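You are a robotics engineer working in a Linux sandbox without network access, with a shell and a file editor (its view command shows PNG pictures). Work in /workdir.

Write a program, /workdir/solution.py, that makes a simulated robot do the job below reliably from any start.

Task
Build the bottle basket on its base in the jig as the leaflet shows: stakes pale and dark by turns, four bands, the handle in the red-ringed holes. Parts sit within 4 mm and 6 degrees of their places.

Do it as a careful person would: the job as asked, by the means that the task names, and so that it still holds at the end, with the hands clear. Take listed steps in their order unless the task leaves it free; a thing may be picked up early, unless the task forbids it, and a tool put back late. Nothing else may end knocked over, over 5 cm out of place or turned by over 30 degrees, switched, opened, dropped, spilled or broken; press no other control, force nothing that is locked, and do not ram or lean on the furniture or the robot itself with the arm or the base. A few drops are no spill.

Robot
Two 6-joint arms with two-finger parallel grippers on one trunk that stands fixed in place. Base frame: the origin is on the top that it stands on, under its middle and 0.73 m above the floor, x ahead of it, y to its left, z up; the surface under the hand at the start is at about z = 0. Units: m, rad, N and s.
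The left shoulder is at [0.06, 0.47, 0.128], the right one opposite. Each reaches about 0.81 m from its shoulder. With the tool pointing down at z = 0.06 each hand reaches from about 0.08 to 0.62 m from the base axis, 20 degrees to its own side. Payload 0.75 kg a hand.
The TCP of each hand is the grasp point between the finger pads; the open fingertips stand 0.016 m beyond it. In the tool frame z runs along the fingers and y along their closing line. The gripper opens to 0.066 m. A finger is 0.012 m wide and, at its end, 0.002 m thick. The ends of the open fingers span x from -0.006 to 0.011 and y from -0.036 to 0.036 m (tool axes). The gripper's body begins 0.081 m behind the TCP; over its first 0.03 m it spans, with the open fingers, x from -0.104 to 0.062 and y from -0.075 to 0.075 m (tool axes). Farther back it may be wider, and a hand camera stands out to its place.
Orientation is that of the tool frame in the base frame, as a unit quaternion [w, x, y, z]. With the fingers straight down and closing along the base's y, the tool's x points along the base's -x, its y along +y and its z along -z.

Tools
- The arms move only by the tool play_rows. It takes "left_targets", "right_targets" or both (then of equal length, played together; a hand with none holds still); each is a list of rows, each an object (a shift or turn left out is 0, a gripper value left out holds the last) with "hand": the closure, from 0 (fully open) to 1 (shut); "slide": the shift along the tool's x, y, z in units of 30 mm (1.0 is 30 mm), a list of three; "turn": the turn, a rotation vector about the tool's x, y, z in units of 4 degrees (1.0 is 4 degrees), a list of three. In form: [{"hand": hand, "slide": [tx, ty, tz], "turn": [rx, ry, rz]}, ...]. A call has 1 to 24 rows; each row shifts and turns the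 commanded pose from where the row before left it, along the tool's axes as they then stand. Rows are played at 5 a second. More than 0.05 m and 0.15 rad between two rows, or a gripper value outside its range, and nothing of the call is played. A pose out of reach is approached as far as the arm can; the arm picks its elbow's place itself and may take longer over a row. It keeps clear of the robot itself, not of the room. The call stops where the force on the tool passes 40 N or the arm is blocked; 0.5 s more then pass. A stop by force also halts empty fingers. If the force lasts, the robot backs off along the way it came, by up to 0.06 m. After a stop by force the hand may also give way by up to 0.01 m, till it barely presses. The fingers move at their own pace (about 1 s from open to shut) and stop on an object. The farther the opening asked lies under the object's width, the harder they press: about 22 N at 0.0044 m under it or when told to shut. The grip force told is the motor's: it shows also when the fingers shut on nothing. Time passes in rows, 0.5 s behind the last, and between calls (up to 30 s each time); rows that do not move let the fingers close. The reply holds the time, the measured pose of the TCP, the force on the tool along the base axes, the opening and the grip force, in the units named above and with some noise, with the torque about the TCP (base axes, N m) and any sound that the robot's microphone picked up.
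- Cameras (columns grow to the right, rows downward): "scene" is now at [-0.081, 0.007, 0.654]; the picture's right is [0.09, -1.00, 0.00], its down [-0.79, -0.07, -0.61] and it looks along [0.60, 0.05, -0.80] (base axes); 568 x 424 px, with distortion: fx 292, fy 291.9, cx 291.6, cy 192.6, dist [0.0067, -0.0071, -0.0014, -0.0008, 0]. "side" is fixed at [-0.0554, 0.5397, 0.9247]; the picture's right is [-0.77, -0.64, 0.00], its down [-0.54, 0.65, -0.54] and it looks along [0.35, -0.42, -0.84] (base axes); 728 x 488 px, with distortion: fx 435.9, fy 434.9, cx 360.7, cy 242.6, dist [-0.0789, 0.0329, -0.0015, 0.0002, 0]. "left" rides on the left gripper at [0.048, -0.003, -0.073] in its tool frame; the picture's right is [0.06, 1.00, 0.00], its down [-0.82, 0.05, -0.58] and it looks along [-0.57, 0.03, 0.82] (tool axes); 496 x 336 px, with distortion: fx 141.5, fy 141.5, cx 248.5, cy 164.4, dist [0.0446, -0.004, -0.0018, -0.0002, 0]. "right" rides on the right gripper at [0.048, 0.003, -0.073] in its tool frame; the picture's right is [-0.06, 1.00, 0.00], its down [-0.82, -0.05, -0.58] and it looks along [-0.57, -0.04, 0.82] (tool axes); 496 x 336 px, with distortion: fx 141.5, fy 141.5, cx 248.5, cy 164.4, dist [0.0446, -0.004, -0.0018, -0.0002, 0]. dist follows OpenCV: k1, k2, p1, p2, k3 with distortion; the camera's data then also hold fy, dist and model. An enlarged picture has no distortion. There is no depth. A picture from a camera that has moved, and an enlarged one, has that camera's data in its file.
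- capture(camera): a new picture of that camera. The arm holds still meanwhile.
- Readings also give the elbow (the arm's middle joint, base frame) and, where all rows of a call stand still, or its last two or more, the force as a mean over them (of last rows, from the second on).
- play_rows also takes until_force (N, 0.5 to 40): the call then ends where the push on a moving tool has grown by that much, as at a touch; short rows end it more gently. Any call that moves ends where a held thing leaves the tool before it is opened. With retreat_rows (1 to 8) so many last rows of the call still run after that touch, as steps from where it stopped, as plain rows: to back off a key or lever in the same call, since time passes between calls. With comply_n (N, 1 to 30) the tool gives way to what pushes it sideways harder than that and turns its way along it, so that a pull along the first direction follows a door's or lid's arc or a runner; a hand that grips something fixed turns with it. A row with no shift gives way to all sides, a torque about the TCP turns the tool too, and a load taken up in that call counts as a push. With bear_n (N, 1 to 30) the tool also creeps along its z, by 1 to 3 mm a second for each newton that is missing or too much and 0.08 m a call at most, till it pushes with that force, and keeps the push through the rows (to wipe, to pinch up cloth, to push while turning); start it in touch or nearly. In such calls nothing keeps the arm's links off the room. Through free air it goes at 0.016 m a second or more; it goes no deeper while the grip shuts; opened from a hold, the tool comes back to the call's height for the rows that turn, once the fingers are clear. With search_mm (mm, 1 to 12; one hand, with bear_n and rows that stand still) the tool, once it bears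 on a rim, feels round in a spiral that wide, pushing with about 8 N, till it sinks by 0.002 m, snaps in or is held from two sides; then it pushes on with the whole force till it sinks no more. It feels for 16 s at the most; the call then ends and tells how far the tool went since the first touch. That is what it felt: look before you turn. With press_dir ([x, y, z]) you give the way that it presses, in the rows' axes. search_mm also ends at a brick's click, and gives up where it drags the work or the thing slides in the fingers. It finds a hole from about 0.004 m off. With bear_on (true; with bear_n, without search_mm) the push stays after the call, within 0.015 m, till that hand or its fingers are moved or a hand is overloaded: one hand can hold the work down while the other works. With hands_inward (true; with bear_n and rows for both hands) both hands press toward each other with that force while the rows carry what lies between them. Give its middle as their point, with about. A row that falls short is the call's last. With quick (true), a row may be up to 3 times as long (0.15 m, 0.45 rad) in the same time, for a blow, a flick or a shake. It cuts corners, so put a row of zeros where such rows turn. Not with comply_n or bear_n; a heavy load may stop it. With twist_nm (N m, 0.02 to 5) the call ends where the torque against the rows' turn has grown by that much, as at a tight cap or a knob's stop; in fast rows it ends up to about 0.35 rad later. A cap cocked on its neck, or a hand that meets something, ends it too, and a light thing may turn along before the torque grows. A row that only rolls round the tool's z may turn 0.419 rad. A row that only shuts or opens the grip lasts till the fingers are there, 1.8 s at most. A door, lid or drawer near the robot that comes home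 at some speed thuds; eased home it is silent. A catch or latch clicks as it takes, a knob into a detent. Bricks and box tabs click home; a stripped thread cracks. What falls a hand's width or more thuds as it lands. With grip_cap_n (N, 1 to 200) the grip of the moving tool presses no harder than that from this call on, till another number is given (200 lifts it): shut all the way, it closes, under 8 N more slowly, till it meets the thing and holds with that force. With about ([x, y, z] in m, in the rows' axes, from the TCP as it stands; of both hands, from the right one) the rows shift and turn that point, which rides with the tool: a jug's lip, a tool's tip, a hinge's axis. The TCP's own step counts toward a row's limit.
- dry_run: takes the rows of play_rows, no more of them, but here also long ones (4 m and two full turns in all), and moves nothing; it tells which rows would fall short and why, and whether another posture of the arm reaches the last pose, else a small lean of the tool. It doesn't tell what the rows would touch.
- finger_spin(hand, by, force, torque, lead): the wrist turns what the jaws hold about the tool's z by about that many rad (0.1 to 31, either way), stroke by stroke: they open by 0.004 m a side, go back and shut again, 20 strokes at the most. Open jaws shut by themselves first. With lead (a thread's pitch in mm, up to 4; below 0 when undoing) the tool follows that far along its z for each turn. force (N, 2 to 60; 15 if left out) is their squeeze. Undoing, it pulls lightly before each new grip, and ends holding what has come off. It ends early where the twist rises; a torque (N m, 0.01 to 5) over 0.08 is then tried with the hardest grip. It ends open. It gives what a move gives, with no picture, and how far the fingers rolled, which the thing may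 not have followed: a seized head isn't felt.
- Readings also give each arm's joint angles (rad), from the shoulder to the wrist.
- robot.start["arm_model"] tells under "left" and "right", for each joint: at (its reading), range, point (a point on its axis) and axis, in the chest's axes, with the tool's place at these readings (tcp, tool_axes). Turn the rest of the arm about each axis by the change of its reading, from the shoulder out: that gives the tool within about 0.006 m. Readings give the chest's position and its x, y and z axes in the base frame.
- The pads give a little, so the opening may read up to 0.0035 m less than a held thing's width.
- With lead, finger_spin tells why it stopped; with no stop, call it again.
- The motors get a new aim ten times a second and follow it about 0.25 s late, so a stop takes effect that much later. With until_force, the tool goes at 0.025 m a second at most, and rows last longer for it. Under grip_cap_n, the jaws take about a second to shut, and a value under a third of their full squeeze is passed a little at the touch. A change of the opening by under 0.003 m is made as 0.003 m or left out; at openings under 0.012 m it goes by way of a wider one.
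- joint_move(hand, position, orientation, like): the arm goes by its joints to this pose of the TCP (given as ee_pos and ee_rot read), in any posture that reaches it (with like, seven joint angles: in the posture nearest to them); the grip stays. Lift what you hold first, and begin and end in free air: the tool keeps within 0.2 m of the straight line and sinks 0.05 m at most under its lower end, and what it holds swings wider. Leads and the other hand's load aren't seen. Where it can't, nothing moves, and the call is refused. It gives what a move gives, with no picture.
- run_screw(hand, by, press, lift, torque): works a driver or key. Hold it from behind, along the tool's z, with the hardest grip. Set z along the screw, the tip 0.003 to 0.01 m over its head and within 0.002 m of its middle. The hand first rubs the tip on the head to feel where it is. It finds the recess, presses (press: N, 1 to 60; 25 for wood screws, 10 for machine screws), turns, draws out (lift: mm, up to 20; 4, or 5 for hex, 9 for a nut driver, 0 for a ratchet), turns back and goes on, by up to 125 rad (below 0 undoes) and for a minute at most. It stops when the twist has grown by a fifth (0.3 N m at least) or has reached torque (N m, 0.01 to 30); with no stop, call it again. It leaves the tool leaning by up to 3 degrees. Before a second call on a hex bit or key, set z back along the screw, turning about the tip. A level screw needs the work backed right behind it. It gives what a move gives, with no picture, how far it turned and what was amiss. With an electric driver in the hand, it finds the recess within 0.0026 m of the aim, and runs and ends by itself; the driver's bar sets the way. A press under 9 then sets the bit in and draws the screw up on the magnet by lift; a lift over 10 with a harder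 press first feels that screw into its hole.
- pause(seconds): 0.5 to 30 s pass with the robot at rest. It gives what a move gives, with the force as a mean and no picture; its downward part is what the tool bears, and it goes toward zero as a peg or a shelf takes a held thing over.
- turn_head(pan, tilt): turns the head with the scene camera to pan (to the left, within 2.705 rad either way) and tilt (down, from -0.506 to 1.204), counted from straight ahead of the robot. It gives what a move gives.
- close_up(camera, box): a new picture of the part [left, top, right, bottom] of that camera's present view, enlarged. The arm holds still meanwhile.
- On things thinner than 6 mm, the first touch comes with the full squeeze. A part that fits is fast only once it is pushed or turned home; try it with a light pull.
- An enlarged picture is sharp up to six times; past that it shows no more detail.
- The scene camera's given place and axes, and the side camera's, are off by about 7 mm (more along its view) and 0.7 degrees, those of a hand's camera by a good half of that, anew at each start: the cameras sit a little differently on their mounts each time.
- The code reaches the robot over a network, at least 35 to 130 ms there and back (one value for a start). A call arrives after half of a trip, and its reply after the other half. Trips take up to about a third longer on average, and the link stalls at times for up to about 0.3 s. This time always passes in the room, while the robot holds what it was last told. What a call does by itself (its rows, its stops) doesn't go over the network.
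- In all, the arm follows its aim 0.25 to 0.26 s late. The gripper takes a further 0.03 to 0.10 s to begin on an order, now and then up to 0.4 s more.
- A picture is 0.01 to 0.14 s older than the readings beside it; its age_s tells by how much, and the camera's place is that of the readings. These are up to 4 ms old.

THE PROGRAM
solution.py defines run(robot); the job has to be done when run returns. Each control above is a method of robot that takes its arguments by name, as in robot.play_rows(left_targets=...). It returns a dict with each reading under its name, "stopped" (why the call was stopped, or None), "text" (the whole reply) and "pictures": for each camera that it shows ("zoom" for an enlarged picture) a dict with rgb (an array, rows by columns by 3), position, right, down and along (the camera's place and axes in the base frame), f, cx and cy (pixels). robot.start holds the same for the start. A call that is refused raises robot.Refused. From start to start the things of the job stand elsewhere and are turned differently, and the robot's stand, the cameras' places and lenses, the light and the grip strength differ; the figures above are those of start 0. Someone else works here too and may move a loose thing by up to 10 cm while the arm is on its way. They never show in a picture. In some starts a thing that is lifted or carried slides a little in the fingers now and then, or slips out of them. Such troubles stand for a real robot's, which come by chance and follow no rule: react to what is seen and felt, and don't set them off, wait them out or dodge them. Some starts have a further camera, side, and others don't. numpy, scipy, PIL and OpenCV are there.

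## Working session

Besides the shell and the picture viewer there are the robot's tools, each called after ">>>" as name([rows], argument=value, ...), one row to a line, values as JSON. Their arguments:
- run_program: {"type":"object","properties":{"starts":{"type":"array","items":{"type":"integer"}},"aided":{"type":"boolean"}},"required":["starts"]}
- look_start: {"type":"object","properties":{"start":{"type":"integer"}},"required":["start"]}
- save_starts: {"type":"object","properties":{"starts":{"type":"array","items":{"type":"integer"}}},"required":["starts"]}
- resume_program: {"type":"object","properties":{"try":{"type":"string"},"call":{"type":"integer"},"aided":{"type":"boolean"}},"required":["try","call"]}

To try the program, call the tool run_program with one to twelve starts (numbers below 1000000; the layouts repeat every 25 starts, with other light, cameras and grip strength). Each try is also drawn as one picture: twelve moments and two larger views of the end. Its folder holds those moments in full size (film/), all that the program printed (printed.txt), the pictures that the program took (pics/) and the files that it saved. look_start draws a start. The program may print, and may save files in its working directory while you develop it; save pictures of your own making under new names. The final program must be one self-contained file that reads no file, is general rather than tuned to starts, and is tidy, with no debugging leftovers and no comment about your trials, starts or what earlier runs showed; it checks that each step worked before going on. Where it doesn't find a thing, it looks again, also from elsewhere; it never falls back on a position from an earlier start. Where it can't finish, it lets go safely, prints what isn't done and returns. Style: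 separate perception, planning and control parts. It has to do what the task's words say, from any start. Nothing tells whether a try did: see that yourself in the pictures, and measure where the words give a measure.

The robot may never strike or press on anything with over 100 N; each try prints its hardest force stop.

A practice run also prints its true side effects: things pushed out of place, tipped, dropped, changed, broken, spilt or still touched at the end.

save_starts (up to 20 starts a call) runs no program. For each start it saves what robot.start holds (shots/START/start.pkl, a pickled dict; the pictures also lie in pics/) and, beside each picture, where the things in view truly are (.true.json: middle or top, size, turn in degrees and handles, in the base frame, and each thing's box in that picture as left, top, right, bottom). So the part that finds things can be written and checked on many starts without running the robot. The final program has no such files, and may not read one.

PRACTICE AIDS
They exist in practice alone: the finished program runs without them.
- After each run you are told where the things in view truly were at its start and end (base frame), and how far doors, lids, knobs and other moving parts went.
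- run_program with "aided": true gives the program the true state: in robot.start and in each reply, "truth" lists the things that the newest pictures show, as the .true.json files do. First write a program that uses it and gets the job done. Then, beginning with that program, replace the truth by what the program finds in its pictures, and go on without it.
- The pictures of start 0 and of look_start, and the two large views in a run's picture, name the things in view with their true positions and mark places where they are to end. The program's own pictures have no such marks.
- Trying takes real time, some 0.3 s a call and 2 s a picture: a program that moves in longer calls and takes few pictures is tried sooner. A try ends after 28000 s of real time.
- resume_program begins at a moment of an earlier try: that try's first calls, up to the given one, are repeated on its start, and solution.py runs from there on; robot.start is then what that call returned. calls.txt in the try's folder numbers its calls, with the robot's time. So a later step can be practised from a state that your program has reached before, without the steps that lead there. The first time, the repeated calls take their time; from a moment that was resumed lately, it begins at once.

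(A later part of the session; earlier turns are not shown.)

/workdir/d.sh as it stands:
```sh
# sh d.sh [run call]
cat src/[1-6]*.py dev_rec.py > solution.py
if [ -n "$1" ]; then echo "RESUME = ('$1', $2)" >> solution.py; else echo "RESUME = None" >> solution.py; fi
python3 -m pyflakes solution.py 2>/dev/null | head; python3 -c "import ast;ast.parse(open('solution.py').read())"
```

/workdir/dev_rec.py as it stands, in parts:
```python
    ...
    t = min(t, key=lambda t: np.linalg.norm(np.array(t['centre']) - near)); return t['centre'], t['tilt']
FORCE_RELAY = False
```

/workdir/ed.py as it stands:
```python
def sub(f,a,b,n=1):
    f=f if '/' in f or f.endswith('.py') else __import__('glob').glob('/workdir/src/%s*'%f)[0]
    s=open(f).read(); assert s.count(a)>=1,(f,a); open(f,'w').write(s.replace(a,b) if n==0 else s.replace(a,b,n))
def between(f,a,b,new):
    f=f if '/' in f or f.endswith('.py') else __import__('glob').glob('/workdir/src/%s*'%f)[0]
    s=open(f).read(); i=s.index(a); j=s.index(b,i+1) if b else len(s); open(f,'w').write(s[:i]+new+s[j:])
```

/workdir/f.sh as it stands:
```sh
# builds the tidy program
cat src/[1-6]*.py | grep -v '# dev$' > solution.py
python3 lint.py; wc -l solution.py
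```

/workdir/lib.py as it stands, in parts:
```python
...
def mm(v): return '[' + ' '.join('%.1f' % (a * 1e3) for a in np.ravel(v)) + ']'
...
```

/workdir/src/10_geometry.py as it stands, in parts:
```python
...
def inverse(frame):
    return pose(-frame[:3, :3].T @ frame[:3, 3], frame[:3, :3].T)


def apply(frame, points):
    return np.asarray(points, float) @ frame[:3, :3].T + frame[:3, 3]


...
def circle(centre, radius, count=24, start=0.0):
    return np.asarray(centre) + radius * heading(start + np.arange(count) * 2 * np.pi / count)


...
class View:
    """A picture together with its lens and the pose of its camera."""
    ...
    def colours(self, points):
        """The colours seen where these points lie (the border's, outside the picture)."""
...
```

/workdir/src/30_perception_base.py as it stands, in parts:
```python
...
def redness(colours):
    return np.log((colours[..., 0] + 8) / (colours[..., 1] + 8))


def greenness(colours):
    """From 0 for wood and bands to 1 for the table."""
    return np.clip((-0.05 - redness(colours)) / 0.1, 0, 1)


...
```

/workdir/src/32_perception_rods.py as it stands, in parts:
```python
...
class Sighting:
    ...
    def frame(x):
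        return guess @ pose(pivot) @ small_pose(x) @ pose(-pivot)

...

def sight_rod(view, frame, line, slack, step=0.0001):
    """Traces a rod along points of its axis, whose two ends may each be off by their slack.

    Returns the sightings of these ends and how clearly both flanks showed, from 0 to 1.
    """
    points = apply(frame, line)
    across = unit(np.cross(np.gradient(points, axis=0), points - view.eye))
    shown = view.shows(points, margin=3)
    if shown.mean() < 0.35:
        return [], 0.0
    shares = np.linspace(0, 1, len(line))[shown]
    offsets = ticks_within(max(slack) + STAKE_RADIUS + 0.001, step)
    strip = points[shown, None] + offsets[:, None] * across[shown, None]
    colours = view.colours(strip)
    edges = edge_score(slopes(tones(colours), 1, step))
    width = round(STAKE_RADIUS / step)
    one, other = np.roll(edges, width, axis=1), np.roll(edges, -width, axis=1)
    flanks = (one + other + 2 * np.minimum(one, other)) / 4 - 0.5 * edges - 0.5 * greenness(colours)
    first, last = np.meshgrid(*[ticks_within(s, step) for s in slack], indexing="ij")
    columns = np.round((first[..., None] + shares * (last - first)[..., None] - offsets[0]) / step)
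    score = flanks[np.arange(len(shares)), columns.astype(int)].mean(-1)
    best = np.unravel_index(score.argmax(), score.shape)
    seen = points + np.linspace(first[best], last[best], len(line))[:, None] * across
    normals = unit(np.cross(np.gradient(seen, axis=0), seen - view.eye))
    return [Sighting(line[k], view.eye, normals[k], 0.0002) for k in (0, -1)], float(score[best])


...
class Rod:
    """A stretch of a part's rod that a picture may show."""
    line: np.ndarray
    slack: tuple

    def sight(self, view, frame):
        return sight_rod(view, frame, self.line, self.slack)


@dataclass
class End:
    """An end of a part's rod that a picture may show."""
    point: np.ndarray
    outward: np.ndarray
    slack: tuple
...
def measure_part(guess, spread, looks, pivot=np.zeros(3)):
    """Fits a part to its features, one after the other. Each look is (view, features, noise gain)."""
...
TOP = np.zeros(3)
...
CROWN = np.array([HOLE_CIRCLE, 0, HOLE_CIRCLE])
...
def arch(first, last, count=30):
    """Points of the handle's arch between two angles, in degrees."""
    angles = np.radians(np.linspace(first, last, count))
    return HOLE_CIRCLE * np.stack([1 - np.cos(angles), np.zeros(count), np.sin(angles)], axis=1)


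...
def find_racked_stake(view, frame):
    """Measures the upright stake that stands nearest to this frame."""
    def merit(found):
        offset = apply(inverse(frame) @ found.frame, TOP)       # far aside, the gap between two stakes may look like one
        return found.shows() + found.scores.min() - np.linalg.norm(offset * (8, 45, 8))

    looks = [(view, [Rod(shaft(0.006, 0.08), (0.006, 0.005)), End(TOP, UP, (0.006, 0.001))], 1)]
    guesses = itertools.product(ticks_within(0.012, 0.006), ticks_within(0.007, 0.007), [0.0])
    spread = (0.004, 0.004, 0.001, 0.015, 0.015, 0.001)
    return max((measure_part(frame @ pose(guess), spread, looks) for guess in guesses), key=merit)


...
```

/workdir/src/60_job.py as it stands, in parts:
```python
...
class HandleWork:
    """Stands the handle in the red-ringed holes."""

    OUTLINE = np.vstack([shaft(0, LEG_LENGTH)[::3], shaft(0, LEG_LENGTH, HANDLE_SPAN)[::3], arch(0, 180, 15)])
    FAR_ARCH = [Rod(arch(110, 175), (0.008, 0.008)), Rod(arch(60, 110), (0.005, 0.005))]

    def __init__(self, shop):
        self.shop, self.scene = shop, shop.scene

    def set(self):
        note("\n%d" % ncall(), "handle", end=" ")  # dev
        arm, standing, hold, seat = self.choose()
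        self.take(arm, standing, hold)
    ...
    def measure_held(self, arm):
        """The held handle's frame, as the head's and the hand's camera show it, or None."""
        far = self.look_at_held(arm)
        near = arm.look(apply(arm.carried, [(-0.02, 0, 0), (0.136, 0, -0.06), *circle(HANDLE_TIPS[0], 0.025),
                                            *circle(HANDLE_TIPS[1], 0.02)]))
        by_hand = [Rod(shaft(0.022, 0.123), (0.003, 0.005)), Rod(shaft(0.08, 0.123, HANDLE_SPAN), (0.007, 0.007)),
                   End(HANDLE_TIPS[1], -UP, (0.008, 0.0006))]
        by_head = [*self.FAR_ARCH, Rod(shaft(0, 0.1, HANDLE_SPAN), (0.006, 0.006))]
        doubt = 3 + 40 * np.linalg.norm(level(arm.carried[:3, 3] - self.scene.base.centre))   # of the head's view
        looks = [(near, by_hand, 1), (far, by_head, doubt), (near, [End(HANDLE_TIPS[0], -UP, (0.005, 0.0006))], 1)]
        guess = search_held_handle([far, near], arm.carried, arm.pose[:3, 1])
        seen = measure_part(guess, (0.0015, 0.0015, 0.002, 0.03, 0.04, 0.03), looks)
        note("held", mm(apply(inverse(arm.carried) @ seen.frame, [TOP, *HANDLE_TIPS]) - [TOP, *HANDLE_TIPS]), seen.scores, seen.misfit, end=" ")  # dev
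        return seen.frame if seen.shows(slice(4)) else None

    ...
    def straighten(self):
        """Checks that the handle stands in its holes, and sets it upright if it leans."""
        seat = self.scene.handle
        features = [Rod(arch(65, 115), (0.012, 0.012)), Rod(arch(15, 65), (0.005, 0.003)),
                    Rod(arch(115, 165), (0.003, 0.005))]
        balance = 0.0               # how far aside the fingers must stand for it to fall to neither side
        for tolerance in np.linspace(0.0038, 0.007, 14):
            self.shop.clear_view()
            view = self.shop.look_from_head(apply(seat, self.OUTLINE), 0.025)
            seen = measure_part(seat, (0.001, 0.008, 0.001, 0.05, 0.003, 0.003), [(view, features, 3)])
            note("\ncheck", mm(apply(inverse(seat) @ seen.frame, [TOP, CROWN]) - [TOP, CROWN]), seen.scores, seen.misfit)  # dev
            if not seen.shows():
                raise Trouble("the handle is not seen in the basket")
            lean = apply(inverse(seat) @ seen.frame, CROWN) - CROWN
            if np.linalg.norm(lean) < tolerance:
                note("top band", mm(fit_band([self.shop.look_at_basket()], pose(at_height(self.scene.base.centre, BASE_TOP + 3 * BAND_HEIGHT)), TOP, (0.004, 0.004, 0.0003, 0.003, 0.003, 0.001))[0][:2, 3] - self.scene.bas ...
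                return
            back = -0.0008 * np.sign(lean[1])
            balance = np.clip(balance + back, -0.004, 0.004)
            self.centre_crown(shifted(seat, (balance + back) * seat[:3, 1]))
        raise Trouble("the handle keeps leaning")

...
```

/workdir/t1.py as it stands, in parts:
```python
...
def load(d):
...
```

View /workdir/v/a.png

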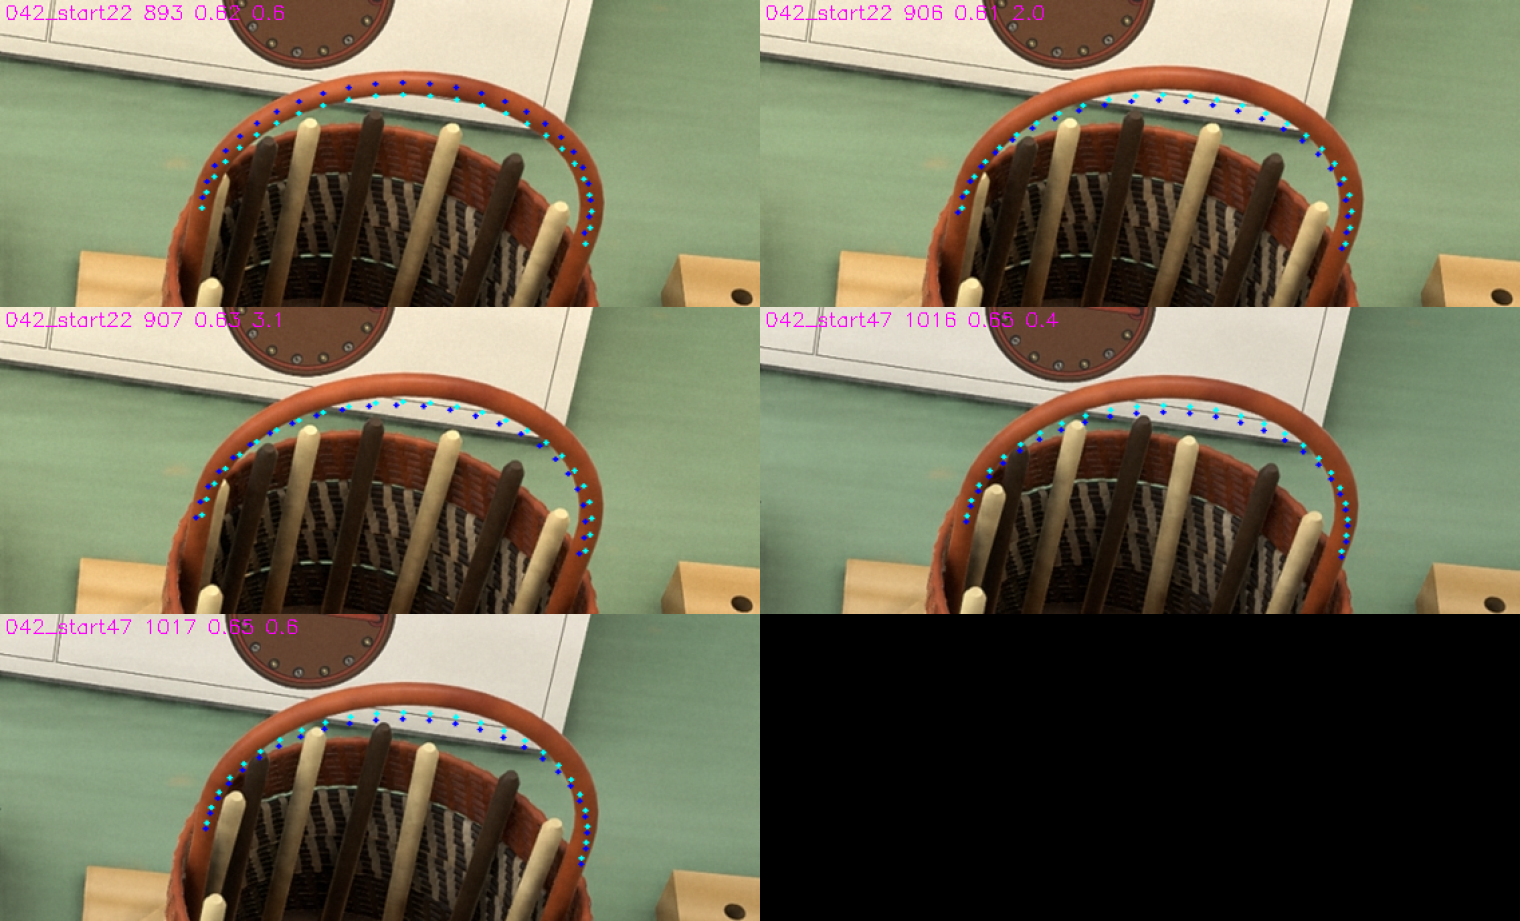

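```bash
cd /workdir && cat > e11.py <<'E'
from ed import *
sub('32','def sight_rod(view, frame, line, slack, step=0.0001):','def sight_rod(view, frame, line, slack, least_red, step=0.0001):')
sub('32','''    flanks = (one + other + 2 * np.minimum(one, other)) / 4 - 0.5 * edges - 0.5 * greenness(colours)
''','''    unlike = np.clip((least_red - redness(colours)) / 0.1, 0, 1)
    flanks = (one + other + 2 * np.minimum(one, other)) / 4 - 0.5 * edges - 0.5 * unlike
''')
sub('32','''    line: np.ndarray
    slack: tuple

    def sight(self, view, frame):
        return sight_rod(view, frame, self.line, self.slack)
''','''    line: np.ndarray
    slack: tuple
    LEAST_RED = -0.05           # what is greener is the table

    def sight(self, view, frame):
        return sight_rod(view, frame, self.line, self.slack, self.LEAST_RED)


class RedRod(Rod):
    """A stretch of the handle in good light."""
    LEAST_RED = 0.3
''')
sub('60','FAR_ARCH = [Rod(arch(110, 175), (0.008, 0.008)), Rod(arch(60, 110), (0.005, 0.005))]','FAR_ARCH = [RedRod(arch(110, 175), (0.008, 0.008)), RedRod(arch(60, 110), (0.005, 0.005))]')
sub('60','by_head = [*self.FAR_ARCH, Rod(','by_head = [*self.FAR_ARCH, RedRod(')
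sub('60','''        features = [Rod(arch(65, 115), (0.012, 0.012)), Rod(arch(15, 65), (0.005, 0.003)),
                    Rod(arch(115, 165), (0.003, 0.005))]''','''        features = [RedRod(arch(65, 115), (0.012, 0.012)), RedRod(arch(15, 65), (0.005, 0.003)),
                    RedRod(arch(115, 165), (0.003, 0.005))]''')
sub('32','''        offset = apply(inverse(frame) @ found.frame, TOP)       # far aside, the gap between two stakes may look like one
''','''        offset = apply(inverse(frame) @ found.frame, TOP)
''')
sub('32','''    """Measures the upright stake that stands nearest to this frame."""''','''    """Measures the upright stake that stands nearest to this frame.

    Little is allowed sideways, where the gap between two stakes may look like one.
    """''')
E
python3 e11.py; sh f.sh; cat > q62.py <<'E'
from lib import *
out=pickle.load(open('dump/seated.p','rb')); rows=[]; reds=[]
for d,i,pic,vf,seat in out:
    v=View(pic,vf); r=[]
    for R in (Rod,RedRod):
        f=[R(arch(65, 115), (0.012, 0.012)), R(arch(15, 65), (0.005, 0.003)),R(arch(115, 165), (0.003, 0.005))]
        s=measure_part(seat, (0.001, 0.008, 0.001, 0.05, 0.003, 0.003), [(v, f, 3)])
        r.append((apply(inverse(seat) @ s.frame, CROWN) - CROWN,s.scores,s.misfit))
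    reds.append(np.percentile(redness(v.colours(apply(s.frame,arch(15,165))[None])),[0,50]))
    rows.append(r[1][1])
    if np.linalg.norm(r[0][0]-r[1][0])>0.0003 or np.abs(r[0][1]-r[1][1]).max()>0.03: print(d,i,mm(r[0][0]),r[0][1],'->',mm(r[1][0]),r[1][1],'%.1f'%r[1][2])
print(np.min(rows,0),np.min(reds,0),np.median(reds,0))
E
python3 q62.py
```

```text
unused: ['run']
undefined: []
2173 solution.py
038_start69 893 [1.9 4.1 -1.2] [0.6538 0.3765 0.3421] -> [-0.1 -4.0 -0.1] [0.6364 0.6709 0.5808] 0.7
042_start22 906 [1.2 2.0 -0.3] [0.614  0.2111 0.2539] -> [-0.2 -6.9 -0.0] [0.6035 0.6415 0.5016] 1.3
042_start22 907 [1.8 1.1 -0.4] [0.6326 0.2192 0.2448] -> [-0.2 -6.9 -0.0] [0.5966 0.6525 0.512 ] 1.3
042_start47 1016 [-2.1 1.5 -0.4] [0.6454 0.1963 0.3028] -> [-0.3 -7.9 -0.1] [0.627  0.6795 0.5168] 1.6
042_start47 1017 [0.3 2.6 -0.1] [0.6491 0.1939 0.2947] -> [-0.3 -7.8 -0.1] [0.6254 0.6732 0.5163] 1.6
[0.5106 0.5596 0.4749] [0.5448 0.617 ] [0.587  0.6726]
```

```bash
cd /workdir && sed -i 's/^FORCE_RELAY = False/FORCE_RELAY = True/' dev_rec.py && sh d.sh && sed -i 's/^FORCE_RELAY = True/FORCE_RELAY = False/' dev_rec.py && grep -n "^FORCE_RELAY" solution.py dev_rec.py
```

```text
solution.py:2278:FORCE_RELAY = True
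dev_rec.py:60:FORCE_RELAY = False
```

>>> run_program(starts=[22,47,26,41], aided=true)

```text
start 22: the program ran to its end; ended at 1043 s after 937 calls; force stops 0; side effects: none; picture: runs/043_start22/film.png
truly, at the start (base frame, m): pale stake middle [0.4, 0.161, 0.069], turned -90.0 degrees; pale stake middle [0.44, 0.161, 0.069], turned -90.0 degrees; pale stake middle [0.4, 0.127, 0.069], turned -90.0 degrees; pale stake middle [0.44, 0.127, 0.069], turned -90.0 degrees; pale stake middle [0.4, 0.093, 0.069], turned -90.0 degrees; pale stake middle [0.441, 0.092, 0.069], turned -90.0 degrees; pale stake middle [0.399, 0.058, 0.069], turned -90.0 degrees; pale stake middle [0.44, 0.059, 0.069], turned -90.0 degrees; dark stake middle [0.4, -0.241, 0.069], turned -90.0 degrees; dark stake middle [0.44, -0.241, 0.069], turned -90.0 degrees; dark stake middle [0.4, -0.275, 0.069], turned -90.0 degrees; dark stake middle [0.44, -0.275, 0.069], turned -90.0 degrees; dark stake middle [0.4, -0.309, 0.069], turned -90.0 degrees; dark stake middle [0.44, -0.309, 0.069], turned -90.0 degrees; black woven band middle [0.166, -0.256, 0.012], turned -106.0 degrees; striped woven band middle [0.37, 0.291, 0.012], turned 3.0 degrees
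truly, at the end (base frame, m): pale stake middle [0.409, -0.112, 0.073], turned -85.0 degrees; pale stake middle [0.407, -0.069, 0.073], turned -107.0 degrees; pale stake middle [0.331, -0.141, 0.073], turned -93.0 degrees; pale stake middle [0.377, -0.036, 0.073], turned -105.0 degrees; pale stake middle [0.301, -0.112, 0.073], turned -92.0 degrees; pale stake middle [0.302, -0.068, 0.073], turned -80.0 degrees; pale stake middle [0.377, -0.143, 0.073], turned -114.0 degrees; pale stake middle [0.333, -0.036, 0.073], turned -146.0 degrees; dark stake middle [0.314, -0.049, 0.073], turned -72.0 degrees; dark stake middle [0.314, -0.131, 0.073], turned -73.0 degrees; dark stake middle [0.413, -0.09, 0.073], turned -60.0 degrees; dark stake middle [0.299, -0.09, 0.073], turned -49.0 degrees; dark stake middle [0.394, -0.05, 0.073], turned -25.0 degrees; dark stake middle [0.396, -0.131, 0.073], turned -80.0 degrees; black woven band middle [0.356, -0.091, 0.038], turned 102.0 degrees; striped woven band middle [0.355, -0.09, 0.062], turned -46.0 degrees
Trying again, because the black band was not gripped.
The basket is built.

AGAIN=12 nudge=3 TROUBLE=1 crown=2 calls 937

start 47: the program ran to its end; ended at 1274 s after 1179 calls; force stops 0; side effects: none; picture: runs/043_start47/film.png
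truly, at the start (base frame, m): pale stake middle [0.4, 0.161, 0.069], turned -90.0 degrees; pale stake middle [0.44, 0.161, 0.069], turned -90.0 degrees; pale stake middle [0.4, 0.127, 0.069], turned -90.0 degrees; pale stake middle [0.44, 0.127, 0.069], turned -90.0 degrees; pale stake middle [0.4, 0.093, 0.069], turned -90.0 degrees; pale stake middle [0.441, 0.092, 0.069], turned -90.0 degrees; pale stake middle [0.399, 0.058, 0.069], turned -90.0 degrees; pale stake middle [0.44, 0.059, 0.069], turned -90.0 degrees; dark stake middle [0.4, -0.241, 0.069], turned -90.0 degrees; dark stake middle [0.44, -0.241, 0.069], turned -90.0 degrees; dark stake middle [0.4, -0.275, 0.069], turned -90.0 degrees; dark stake middle [0.44, -0.275, 0.069], turned -90.0 degrees; dark stake middle [0.4, -0.309, 0.069], turned -90.0 degrees; dark stake middle [0.44, -0.309, 0.069], turned -90.0 degrees; black woven band middle [0.166, -0.256, 0.012], turned -106.0 degrees; striped woven band middle [0.37, 0.291, 0.012], turned 3.0 degrees
truly, at the end (base frame, m): pale stake middle [0.409, -0.112, 0.073], turned -66.0 degrees; pale stake middle [0.409, -0.068, 0.073], turned -108.0 degrees; pale stake middle [0.334, -0.145, 0.073], turned -95.0 degrees; pale stake middle [0.377, -0.037, 0.073], turned -97.0 degrees; pale stake middle [0.302, -0.114, 0.073], turned -94.0 degrees; pale stake middle [0.302, -0.069, 0.073], turned -77.0 degrees; pale stake middle [0.378, -0.144, 0.073], turned -98.0 degrees; pale stake middle [0.333, -0.037, 0.073], turned -108.0 degrees; dark stake middle [0.314, -0.05, 0.073], turned -70.0 degrees; dark stake middle [0.315, -0.132, 0.073], turned -79.0 degrees; dark stake middle [0.413, -0.09, 0.073], turned -58.0 degrees; dark stake middle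 [0.298, -0.092, 0.073], turned -49.0 degrees; dark stake middle [0.396, -0.049, 0.073], turned -24.0 degrees; dark stake middle [0.397, -0.131, 0.073], turned -87.0 degrees; black woven band middle [0.354, -0.092, 0.038], turned 122.0 degrees; striped woven band middle [0.353, -0.091, 0.062], turned -42.0 degrees
The basket is built.

AGAIN=17 MISS=9 nudge=2 crown=2 calls 1179

start 26: the program ran to its end; ended at 1286 s after 1176 calls; force stops 0; side effects: none; picture: runs/043_start26/film.png
truly, at the start (base frame, m): pale stake middle [0.4, 0.211, 0.069], turned -90.0 degrees; pale stake middle [0.44, 0.211, 0.069], turned -90.0 degrees; pale stake middle [0.4, 0.177, 0.069], turned -90.0 degrees; pale stake middle [0.44, 0.177, 0.069], turned -90.0 degrees; pale stake middle [0.4, 0.143, 0.069], turned -90.0 degrees; pale stake middle [0.441, 0.142, 0.069], turned -90.0 degrees; pale stake middle [0.399, 0.108, 0.069], turned -90.0 degrees; pale stake middle [0.44, 0.109, 0.069], turned -90.0 degrees; dark stake middle [0.4, -0.191, 0.069], turned -90.0 degrees; dark stake middle [0.44, -0.191, 0.069], turned -90.0 degrees; dark stake middle [0.4, -0.225, 0.069], turned -90.0 degrees; dark stake middle [0.44, -0.225, 0.069], turned -90.0 degrees; dark stake middle [0.4, -0.259, 0.069], turned -90.0 degrees; dark stake middle [0.44, -0.259, 0.069], turned -90.0 degrees; black woven band middle [0.267, -0.244, 0.012], turned -125.0 degrees; striped woven band middle [0.234, 0.38, 0.012], turned 168.0 degrees
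truly, at the end (base frame, m): pale stake middle [0.379, -0.093, 0.073], turned -74.0 degrees; pale stake middle [0.335, -0.094, 0.073], turned -78.0 degrees; pale stake middle [0.41, -0.061, 0.073], turned -35.0 degrees; pale stake middle [0.303, -0.063, 0.073], turned -127.0 degrees; pale stake middle [0.407, -0.018, 0.073], turned -83.0 degrees; pale stake middle [0.302, -0.019, 0.073], turned -76.0 degrees; pale stake middle [0.377, 0.011, 0.073], turned -96.0 degrees; pale stake middle [0.333, 0.011, 0.073], turned -110.0 degrees; dark stake middle [0.398, -0.08, 0.073], turned -84.0 degrees; dark stake middle [0.316, -0.081, 0.073], turned -75.0 degrees; dark stake middle [0.412, -0.036, 0.073], turned -74.0 degrees; dark stake middle [0.298, -0.041, 0.073], turned -66.0 degrees; dark stake middle [0.395, 0.0, 0.073], turned -30.0 degrees; dark stake middle [0.315, -0.002, 0.073], turned -58.0 degrees; black woven band middle [0.356, -0.04, 0.038], turned -156.0 degrees; striped woven band middle [0.358, -0.04, 0.062], turned 177.0 degrees
The basket is built.

AGAIN=16 MISS=7 nudge=2 crown=4 calls 1176

start 41: the program ran to its end; ended at 1069 s after 982 calls; force stops 0; side effects: none; picture: runs/043_start41/film.png
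truly, at the start (base frame, m): pale stake middle [0.35, 0.211, 0.069], turned -90.0 degrees; pale stake middle [0.39, 0.211, 0.069], turned -90.0 degrees; pale stake middle [0.35, 0.177, 0.069], turned -90.0 degrees; pale stake middle [0.39, 0.177, 0.069], turned -90.0 degrees; pale stake middle [0.35, 0.143, 0.069], turned -90.0 degrees; pale stake middle [0.391, 0.142, 0.069], turned -90.0 degrees; pale stake middle [0.349, 0.108, 0.069], turned -90.0 degrees; pale stake middle [0.39, 0.109, 0.069], turned -90.0 degrees; dark stake middle [0.35, -0.191, 0.069], turned -90.0 degrees; dark stake middle [0.39, -0.191, 0.069], turned -90.0 degrees; dark stake middle [0.35, -0.225, 0.069], turned -90.0 degrees; dark stake middle [0.39, -0.225, 0.069], turned -90.0 degrees; dark stake middle [0.35, -0.259, 0.069], turned -90.0 degrees; dark stake middle [0.39, -0.259, 0.069], turned -90.0 degrees; black woven band middle [0.088, -0.166, 0.012], turned 111.0 degrees; striped woven band middle [0.242, 0.356, 0.012], turned 122.0 degrees
truly, at the end (base frame, m): pale stake middle [0.327, -0.094, 0.073], turned -103.0 degrees; pale stake middle [0.282, -0.091, 0.073], turned -81.0 degrees; pale stake middle [0.359, -0.062, 0.073], turned -146.0 degrees; pale stake middle [0.251, -0.062, 0.073], turned -123.0 degrees; pale stake middle [0.359, -0.018, 0.073], turned -105.0 degrees; pale stake middle [0.251, -0.018, 0.073], turned -81.0 degrees; pale stake middle [0.327, 0.014, 0.073], turned -88.0 degrees; pale stake middle [0.283, 0.014, 0.073], turned -109.0 degrees; dark stake middle [0.346, -0.081, 0.073], turned -82.0 degrees; dark stake middle [0.264, -0.079, 0.073], turned -73.0 degrees; dark stake middle [0.363, -0.04, 0.073], turned -80.0 degrees; dark stake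 middle [0.247, -0.04, 0.073], turned -69.0 degrees; dark stake middle [0.346, 0.001, 0.073], turned -48.0 degrees; dark stake middle [0.265, 0.0, 0.073], turned -59.0 degrees; black woven band middle [0.304, -0.039, 0.038], turned 28.0 degrees; striped woven band middle [0.305, -0.039, 0.062], turned -138.0 degrees
Trying again, because the striped band was not gripped.
The basket is built.

AGAIN=12 MISS=3 nudge=3 TROUBLE=1 crown=2 calls 982
```

```bash
cd /workdir && for s in 22 47 26 41; do echo "== $s"; grep -o -E "RELAY \[[^]]*\] (left|right) lying \[[^]]*\] [0-9.]* op [0-9.]* +(left|right) lying \[[^]]*\] [0-9.]*" runs/043_start$s/notes.txt; grep -E "^check" runs/043_start$s/notes.txt | tail -1; awk '/^[0-9]+ (pale|dark|handle)/{name=$2" "$3" "$4" "$5} /MISS/{c[name]++} END{for(k in c) printf "%s: %d misses; ", k, c[k]; print ""}' runs/043_start$s/notes.txt; done; python3 q47.py 042 043
```

```text
== 22
RELAY [118.0 -92.0] left lying [-0.5 0.5 0.2] 0.57 op 2.70 right lying [-7.9 6.9 0.9] 0.64
check [-0.2 -0.4 -0.0 -0.2 -1.7 -0.0] [0.60 0.64 0.51] 0.66

== 47
RELAY [125.0 -101.0] left lying [-1.4 0.7 0.2] 0.51 op 2.70 right lying [-2.2 5.3 1.3] 0.61
check [-1.0 -0.0 0.1 -1.0 -1.9 0.1] [0.63 0.64 0.50] 1.46
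pale 3 left 25: 1 misses; pale 1 left 25: 2 misses; pale 9 right 28: 1 misses; dark 6 right 25: 1 misses; pale 11 left 40: 3 misses; handle standing [6.4 -4.2: 1 misses; 
== 26
RELAY [140.0 -13.0] left lying [-1.4 0.8 2.5] 0.60 op 2.90 right lying [4.8 2.6 -1.0] 0.56
check [-0.9 3.5 -0.0 -0.9 3.5 -0.0] [0.61 0.64 0.48] 1.51
pale 1 left 25: 1 misses; pale 7 left 31: 3 misses; handle standing [7.7 -2.2: 3 misses; 
== 41
RELAY [112.0 -84.0] left lying [0.1 -1.0 -0.8] 0.60 op 2.20 right lying [7.3 -1.3 1.3] 0.59
check [-0.0 -1.0 -0.1 -0.0 -2.0 -0.1] [0.57 0.64 0.53] 0.65
pale 3 left 25: 1 misses; dark 4 right 25: 1 misses; pale 11 left 25: 1 misses; 
seated 43 low [0.52, 0.54, 0.55, 0.56] median 0.59 high [0.66, 0.66]
lying 39 low [0.46, 0.47, 0.5, 0.51] median 0.61 high [0.68, 0.68]
bandheld 94 low [[0.63, 0.63, 0.63, 0.64], [0.53, 0.54, 0.55, 0.55]] median [0.72 0.61] high [[0.78, 0.79], [0.71, 0.72]]
racked 113 low [[0.37, 0.37, 0.37, 0.38], [0.42, 0.43, 0.43, 0.44], [0.03, 0.12, 0.14, 0.15]] median [0.51 0.64 0.53] high [[0.79, 0.8], [0.78, 0.78], [2.61, 4.1]]
stakeheld 200 low [[0.48, 0.49, 0.5, 0.51], [0.37, 0.37, 0.38, 0.39], [0.36, 0.39, 0.39, 0.4], [0.31, 0.32, 0.35, 0.36]] median [0.64  0.63  0.57  0.895] high [[0.76, 0.76], [0.74, 0.74], [0.67, 0.72], [3.96, 5.22]]
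slid 112 low [[-2.0, -1.9, -1.8, -1.6], [0.35, 0.39, 0.41, 0.44]] median [-0.1   0.62] high [[1.3, 1.4], [0.75, 0.76]]
standing 8 low [[0.61, 0.62, 0.64, 0.65], [0.58, 0.59, 0.6, 0.61], [0.57, 0.62, 0.62, 0.62], [0.41, 0.42, 0.42, 0.43], [1.85, 1.99, 2.21, 2.23]] median [0.65  0.615 0.625 0.44  2.42 ] high [[0.67, 0.68], [0.66, 0.68], [0.64, 0.68], [0.5, 0.53], [3.16, 3.78]]
hheld 30 low [[0.59, 0.6, 0.6, 0.61], [0.63, 0.64, 0.64, 0.64], [0.6, 0.62, 0.63, 0.65], [0.49, 0.5, 0.51, 0.52], [0.0, 0.0, 0.0, 0.0], [0.54, 0.55, 0.55, 0.56], [0.4, 0.44, 0.44, 0.45], [1.07, 1.19, 1.3, 1.39]] median [0.645 0.67  0.695 0.565 0.65  0.63  0.535 1.955] high [[0.67, 0.68], [0.71, 0.74], [0.78, 0.79], [0.6, 0.61], [0.7, 0.71], [0.65, 0.66], [0.68, 0.72], [2.95, 3.27]]
hseen 56 low [[-14.0, -12.3, -11.4, -10.9], [-14.5, -11.9, -11.8, -11.2], [0.49, 0.49, 0.49, 0.5], [0.59, 0.59, 0.59, 0.6]] median [-9.    -9.15   0.53   0.655] high [[-6.3, -6.2], [-6.2, -5.6], [0.59, 0.6], [0.7, 0.7]]
check 26 low [[0.57, 0.57, 0.58, 0.59], [0.19, 0.2, 0.21, 0.22], [0.24, 0.25, 0.29, 0.3], [0.58, 0.62, 0.65, 0.66]] median [0.61  0.66  0.52  1.555] high [[0.65, 0.65], [0.68, 0.69], [0.54, 0.54], [3.09, 5.02]]
op 160 low [0.0, 0.0, 0.0, 0.0] median 5.6 high [5.8, 5.9]
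UNSEEN 0 NONUDGE 0 CAUGHT 0
Counter({1: 104, 0: 69, 2: 1, 3: 1})
```

```bash
cd /workdir && cat > q63.py <<'E'
import pickle,glob,sys,numpy as np
np.set_printoptions(precision=1,suppress=True,linewidth=170)
allv=[]
for d in sorted(sum((glob.glob('runs/%s_*'%p) for p in sys.argv[1:]),[])):
    start,log=pickle.load(open(d+'/rec.pkl','rb'))
    T=[(i,r['truth']) for i,(n,a,r) in enumerate(log) if sum('stake' in t['name'] for t in r.get('truth',[]))>=13]
    first=np.array([t['centre'] for t in start['truth'] if 'dark' in t['name']]).mean(0) if 'truth' in start else None
    c=np.array([0.355,0.06])+0.05*np.round((first[:2]-(0.065,-0.185)-(0.355,0.06))/0.05)
    def offs(tr):
        o={}
        for t in tr:
            if 'stake' in t['name'] and abs(t['centre'][2]-0.073)<0.002:
                p=np.array(t['centre'][:2])-c; k=int(round((np.arctan2(p[1],p[0])-np.pi/2)/(np.pi/8)))%16; a=np.pi/2+k*np.pi/8
                e=np.array([np.cos(a),np.sin(a)]); v=p-0.058*e
                o[k]=(1e3*v@e,1e3*(v[1]*e[0]-v[0]*e[1]),t['tilt'])
        return o
    o=offs(T[-1][1]); allv+=list(o.values())
    bad=[k for k,v in o.items() if np.hypot(*v[:2])>3.4]
    print(d[5:],len(o),'lean:',sum(np.hypot(*v[:2])>1.5 for v in o.values()),' '.join('%d:(%.1f %.1f |%.1f| t%.0f)'%(k,*o[k][:2],np.hypot(*o[k][:2]),o[k][2]) for k in bad))
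    for k in bad:
        h=[(i,np.round(offs(tr)[k][:2],1).tolist()) for i,tr in T if k in offs(tr)]; h=[x for j,x in enumerate(h) if j==0 or np.abs(np.subtract(x[1],h[j-1][1])).max()>0.9]
        print('     ',k,h)
pickle.dump(allv,open('/tmp/allv.pkl','wb'))
import cv2
im=np.full((600,600,3),255,np.uint8); cv2.circle(im,(300,300),240,(0,0,255),1); cv2.circle(im,(300,300),180,(200,200,200),1)
for r,t,_ in allv: cv2.circle(im,(int(300+60*r+np.random.randn()*3),int(300-60*t+np.random.randn()*3)),2,(0,0,0),-1)
cv2.imwrite('v/a.png',im)
E
python3 q63.py 036 038 042 043
```

```text
036_start41 14 lean: 4 
036_start43 14 lean: 7 7:(-3.0 -2.1 |3.7| t4) 12:(-2.0 3.0 |3.6| t4)
      7 [(388, [0.3, 0.3]), (740, [-2.5, -0.8]), (933, [-3.0, -2.1])]
      12 [(155, [2.0, 2.0]), (577, [-2.0, 2.0]), (879, [-2.0, 3.0]), (886, [-2.0, 4.0]), (933, [-2.0, 3.0])]
036_start44 14 lean: 2 7:(-3.4 -1.2 |3.6| t3)
      7 [(404, [-3.4, -1.2])]
036_start50 14 lean: 0 
036_start51 10 lean: 1 
036_start52 14 lean: 3 
036_start53 14 lean: 2 
036_start54 14 lean: 1 
036_start55 14 lean: 5 
036_start56 14 lean: 1 
036_start57 14 lean: 4 
036_start58 14 lean: 1 
038_start51 14 lean: 2 
038_start59 14 lean: 0 
038_start60 14 lean: 1 
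038_start61 14 lean: 3 
038_start62 14 lean: 2 
038_start63 14 lean: 0 
038_start64 14 lean: 2 
038_start65 14 lean: 6 
038_start66 14 lean: 4 
038_start67 14 lean: 3 
038_start68 14 lean: 1 
038_start69 14 lean: 3 
042_start22 14 lean: 6 
042_start47 14 lean: 6 11:(-3.1 3.3 |4.5| t4)
      11 [(430, [-2.7, 2.3]), (598, [-4.0, 2.9])]
042_start72 14 lean: 5 
042_start97 14 lean: 5 11:(-3.1 3.3 |4.5| t4)
      11 [(388, [-2.7, 2.3]), (453, [-3.1, 3.3])]
043_start22 14 lean: 4 
043_start26 14 lean: 11 12:(-1.0 4.0 |4.1| t4)
      12 [(145, [-0.0, 0.0]), (335, [3.0, 4.0]), (618, [-1.0, 4.0])]
043_start41 14 lean: 2 
043_start47 14 lean: 3 
```

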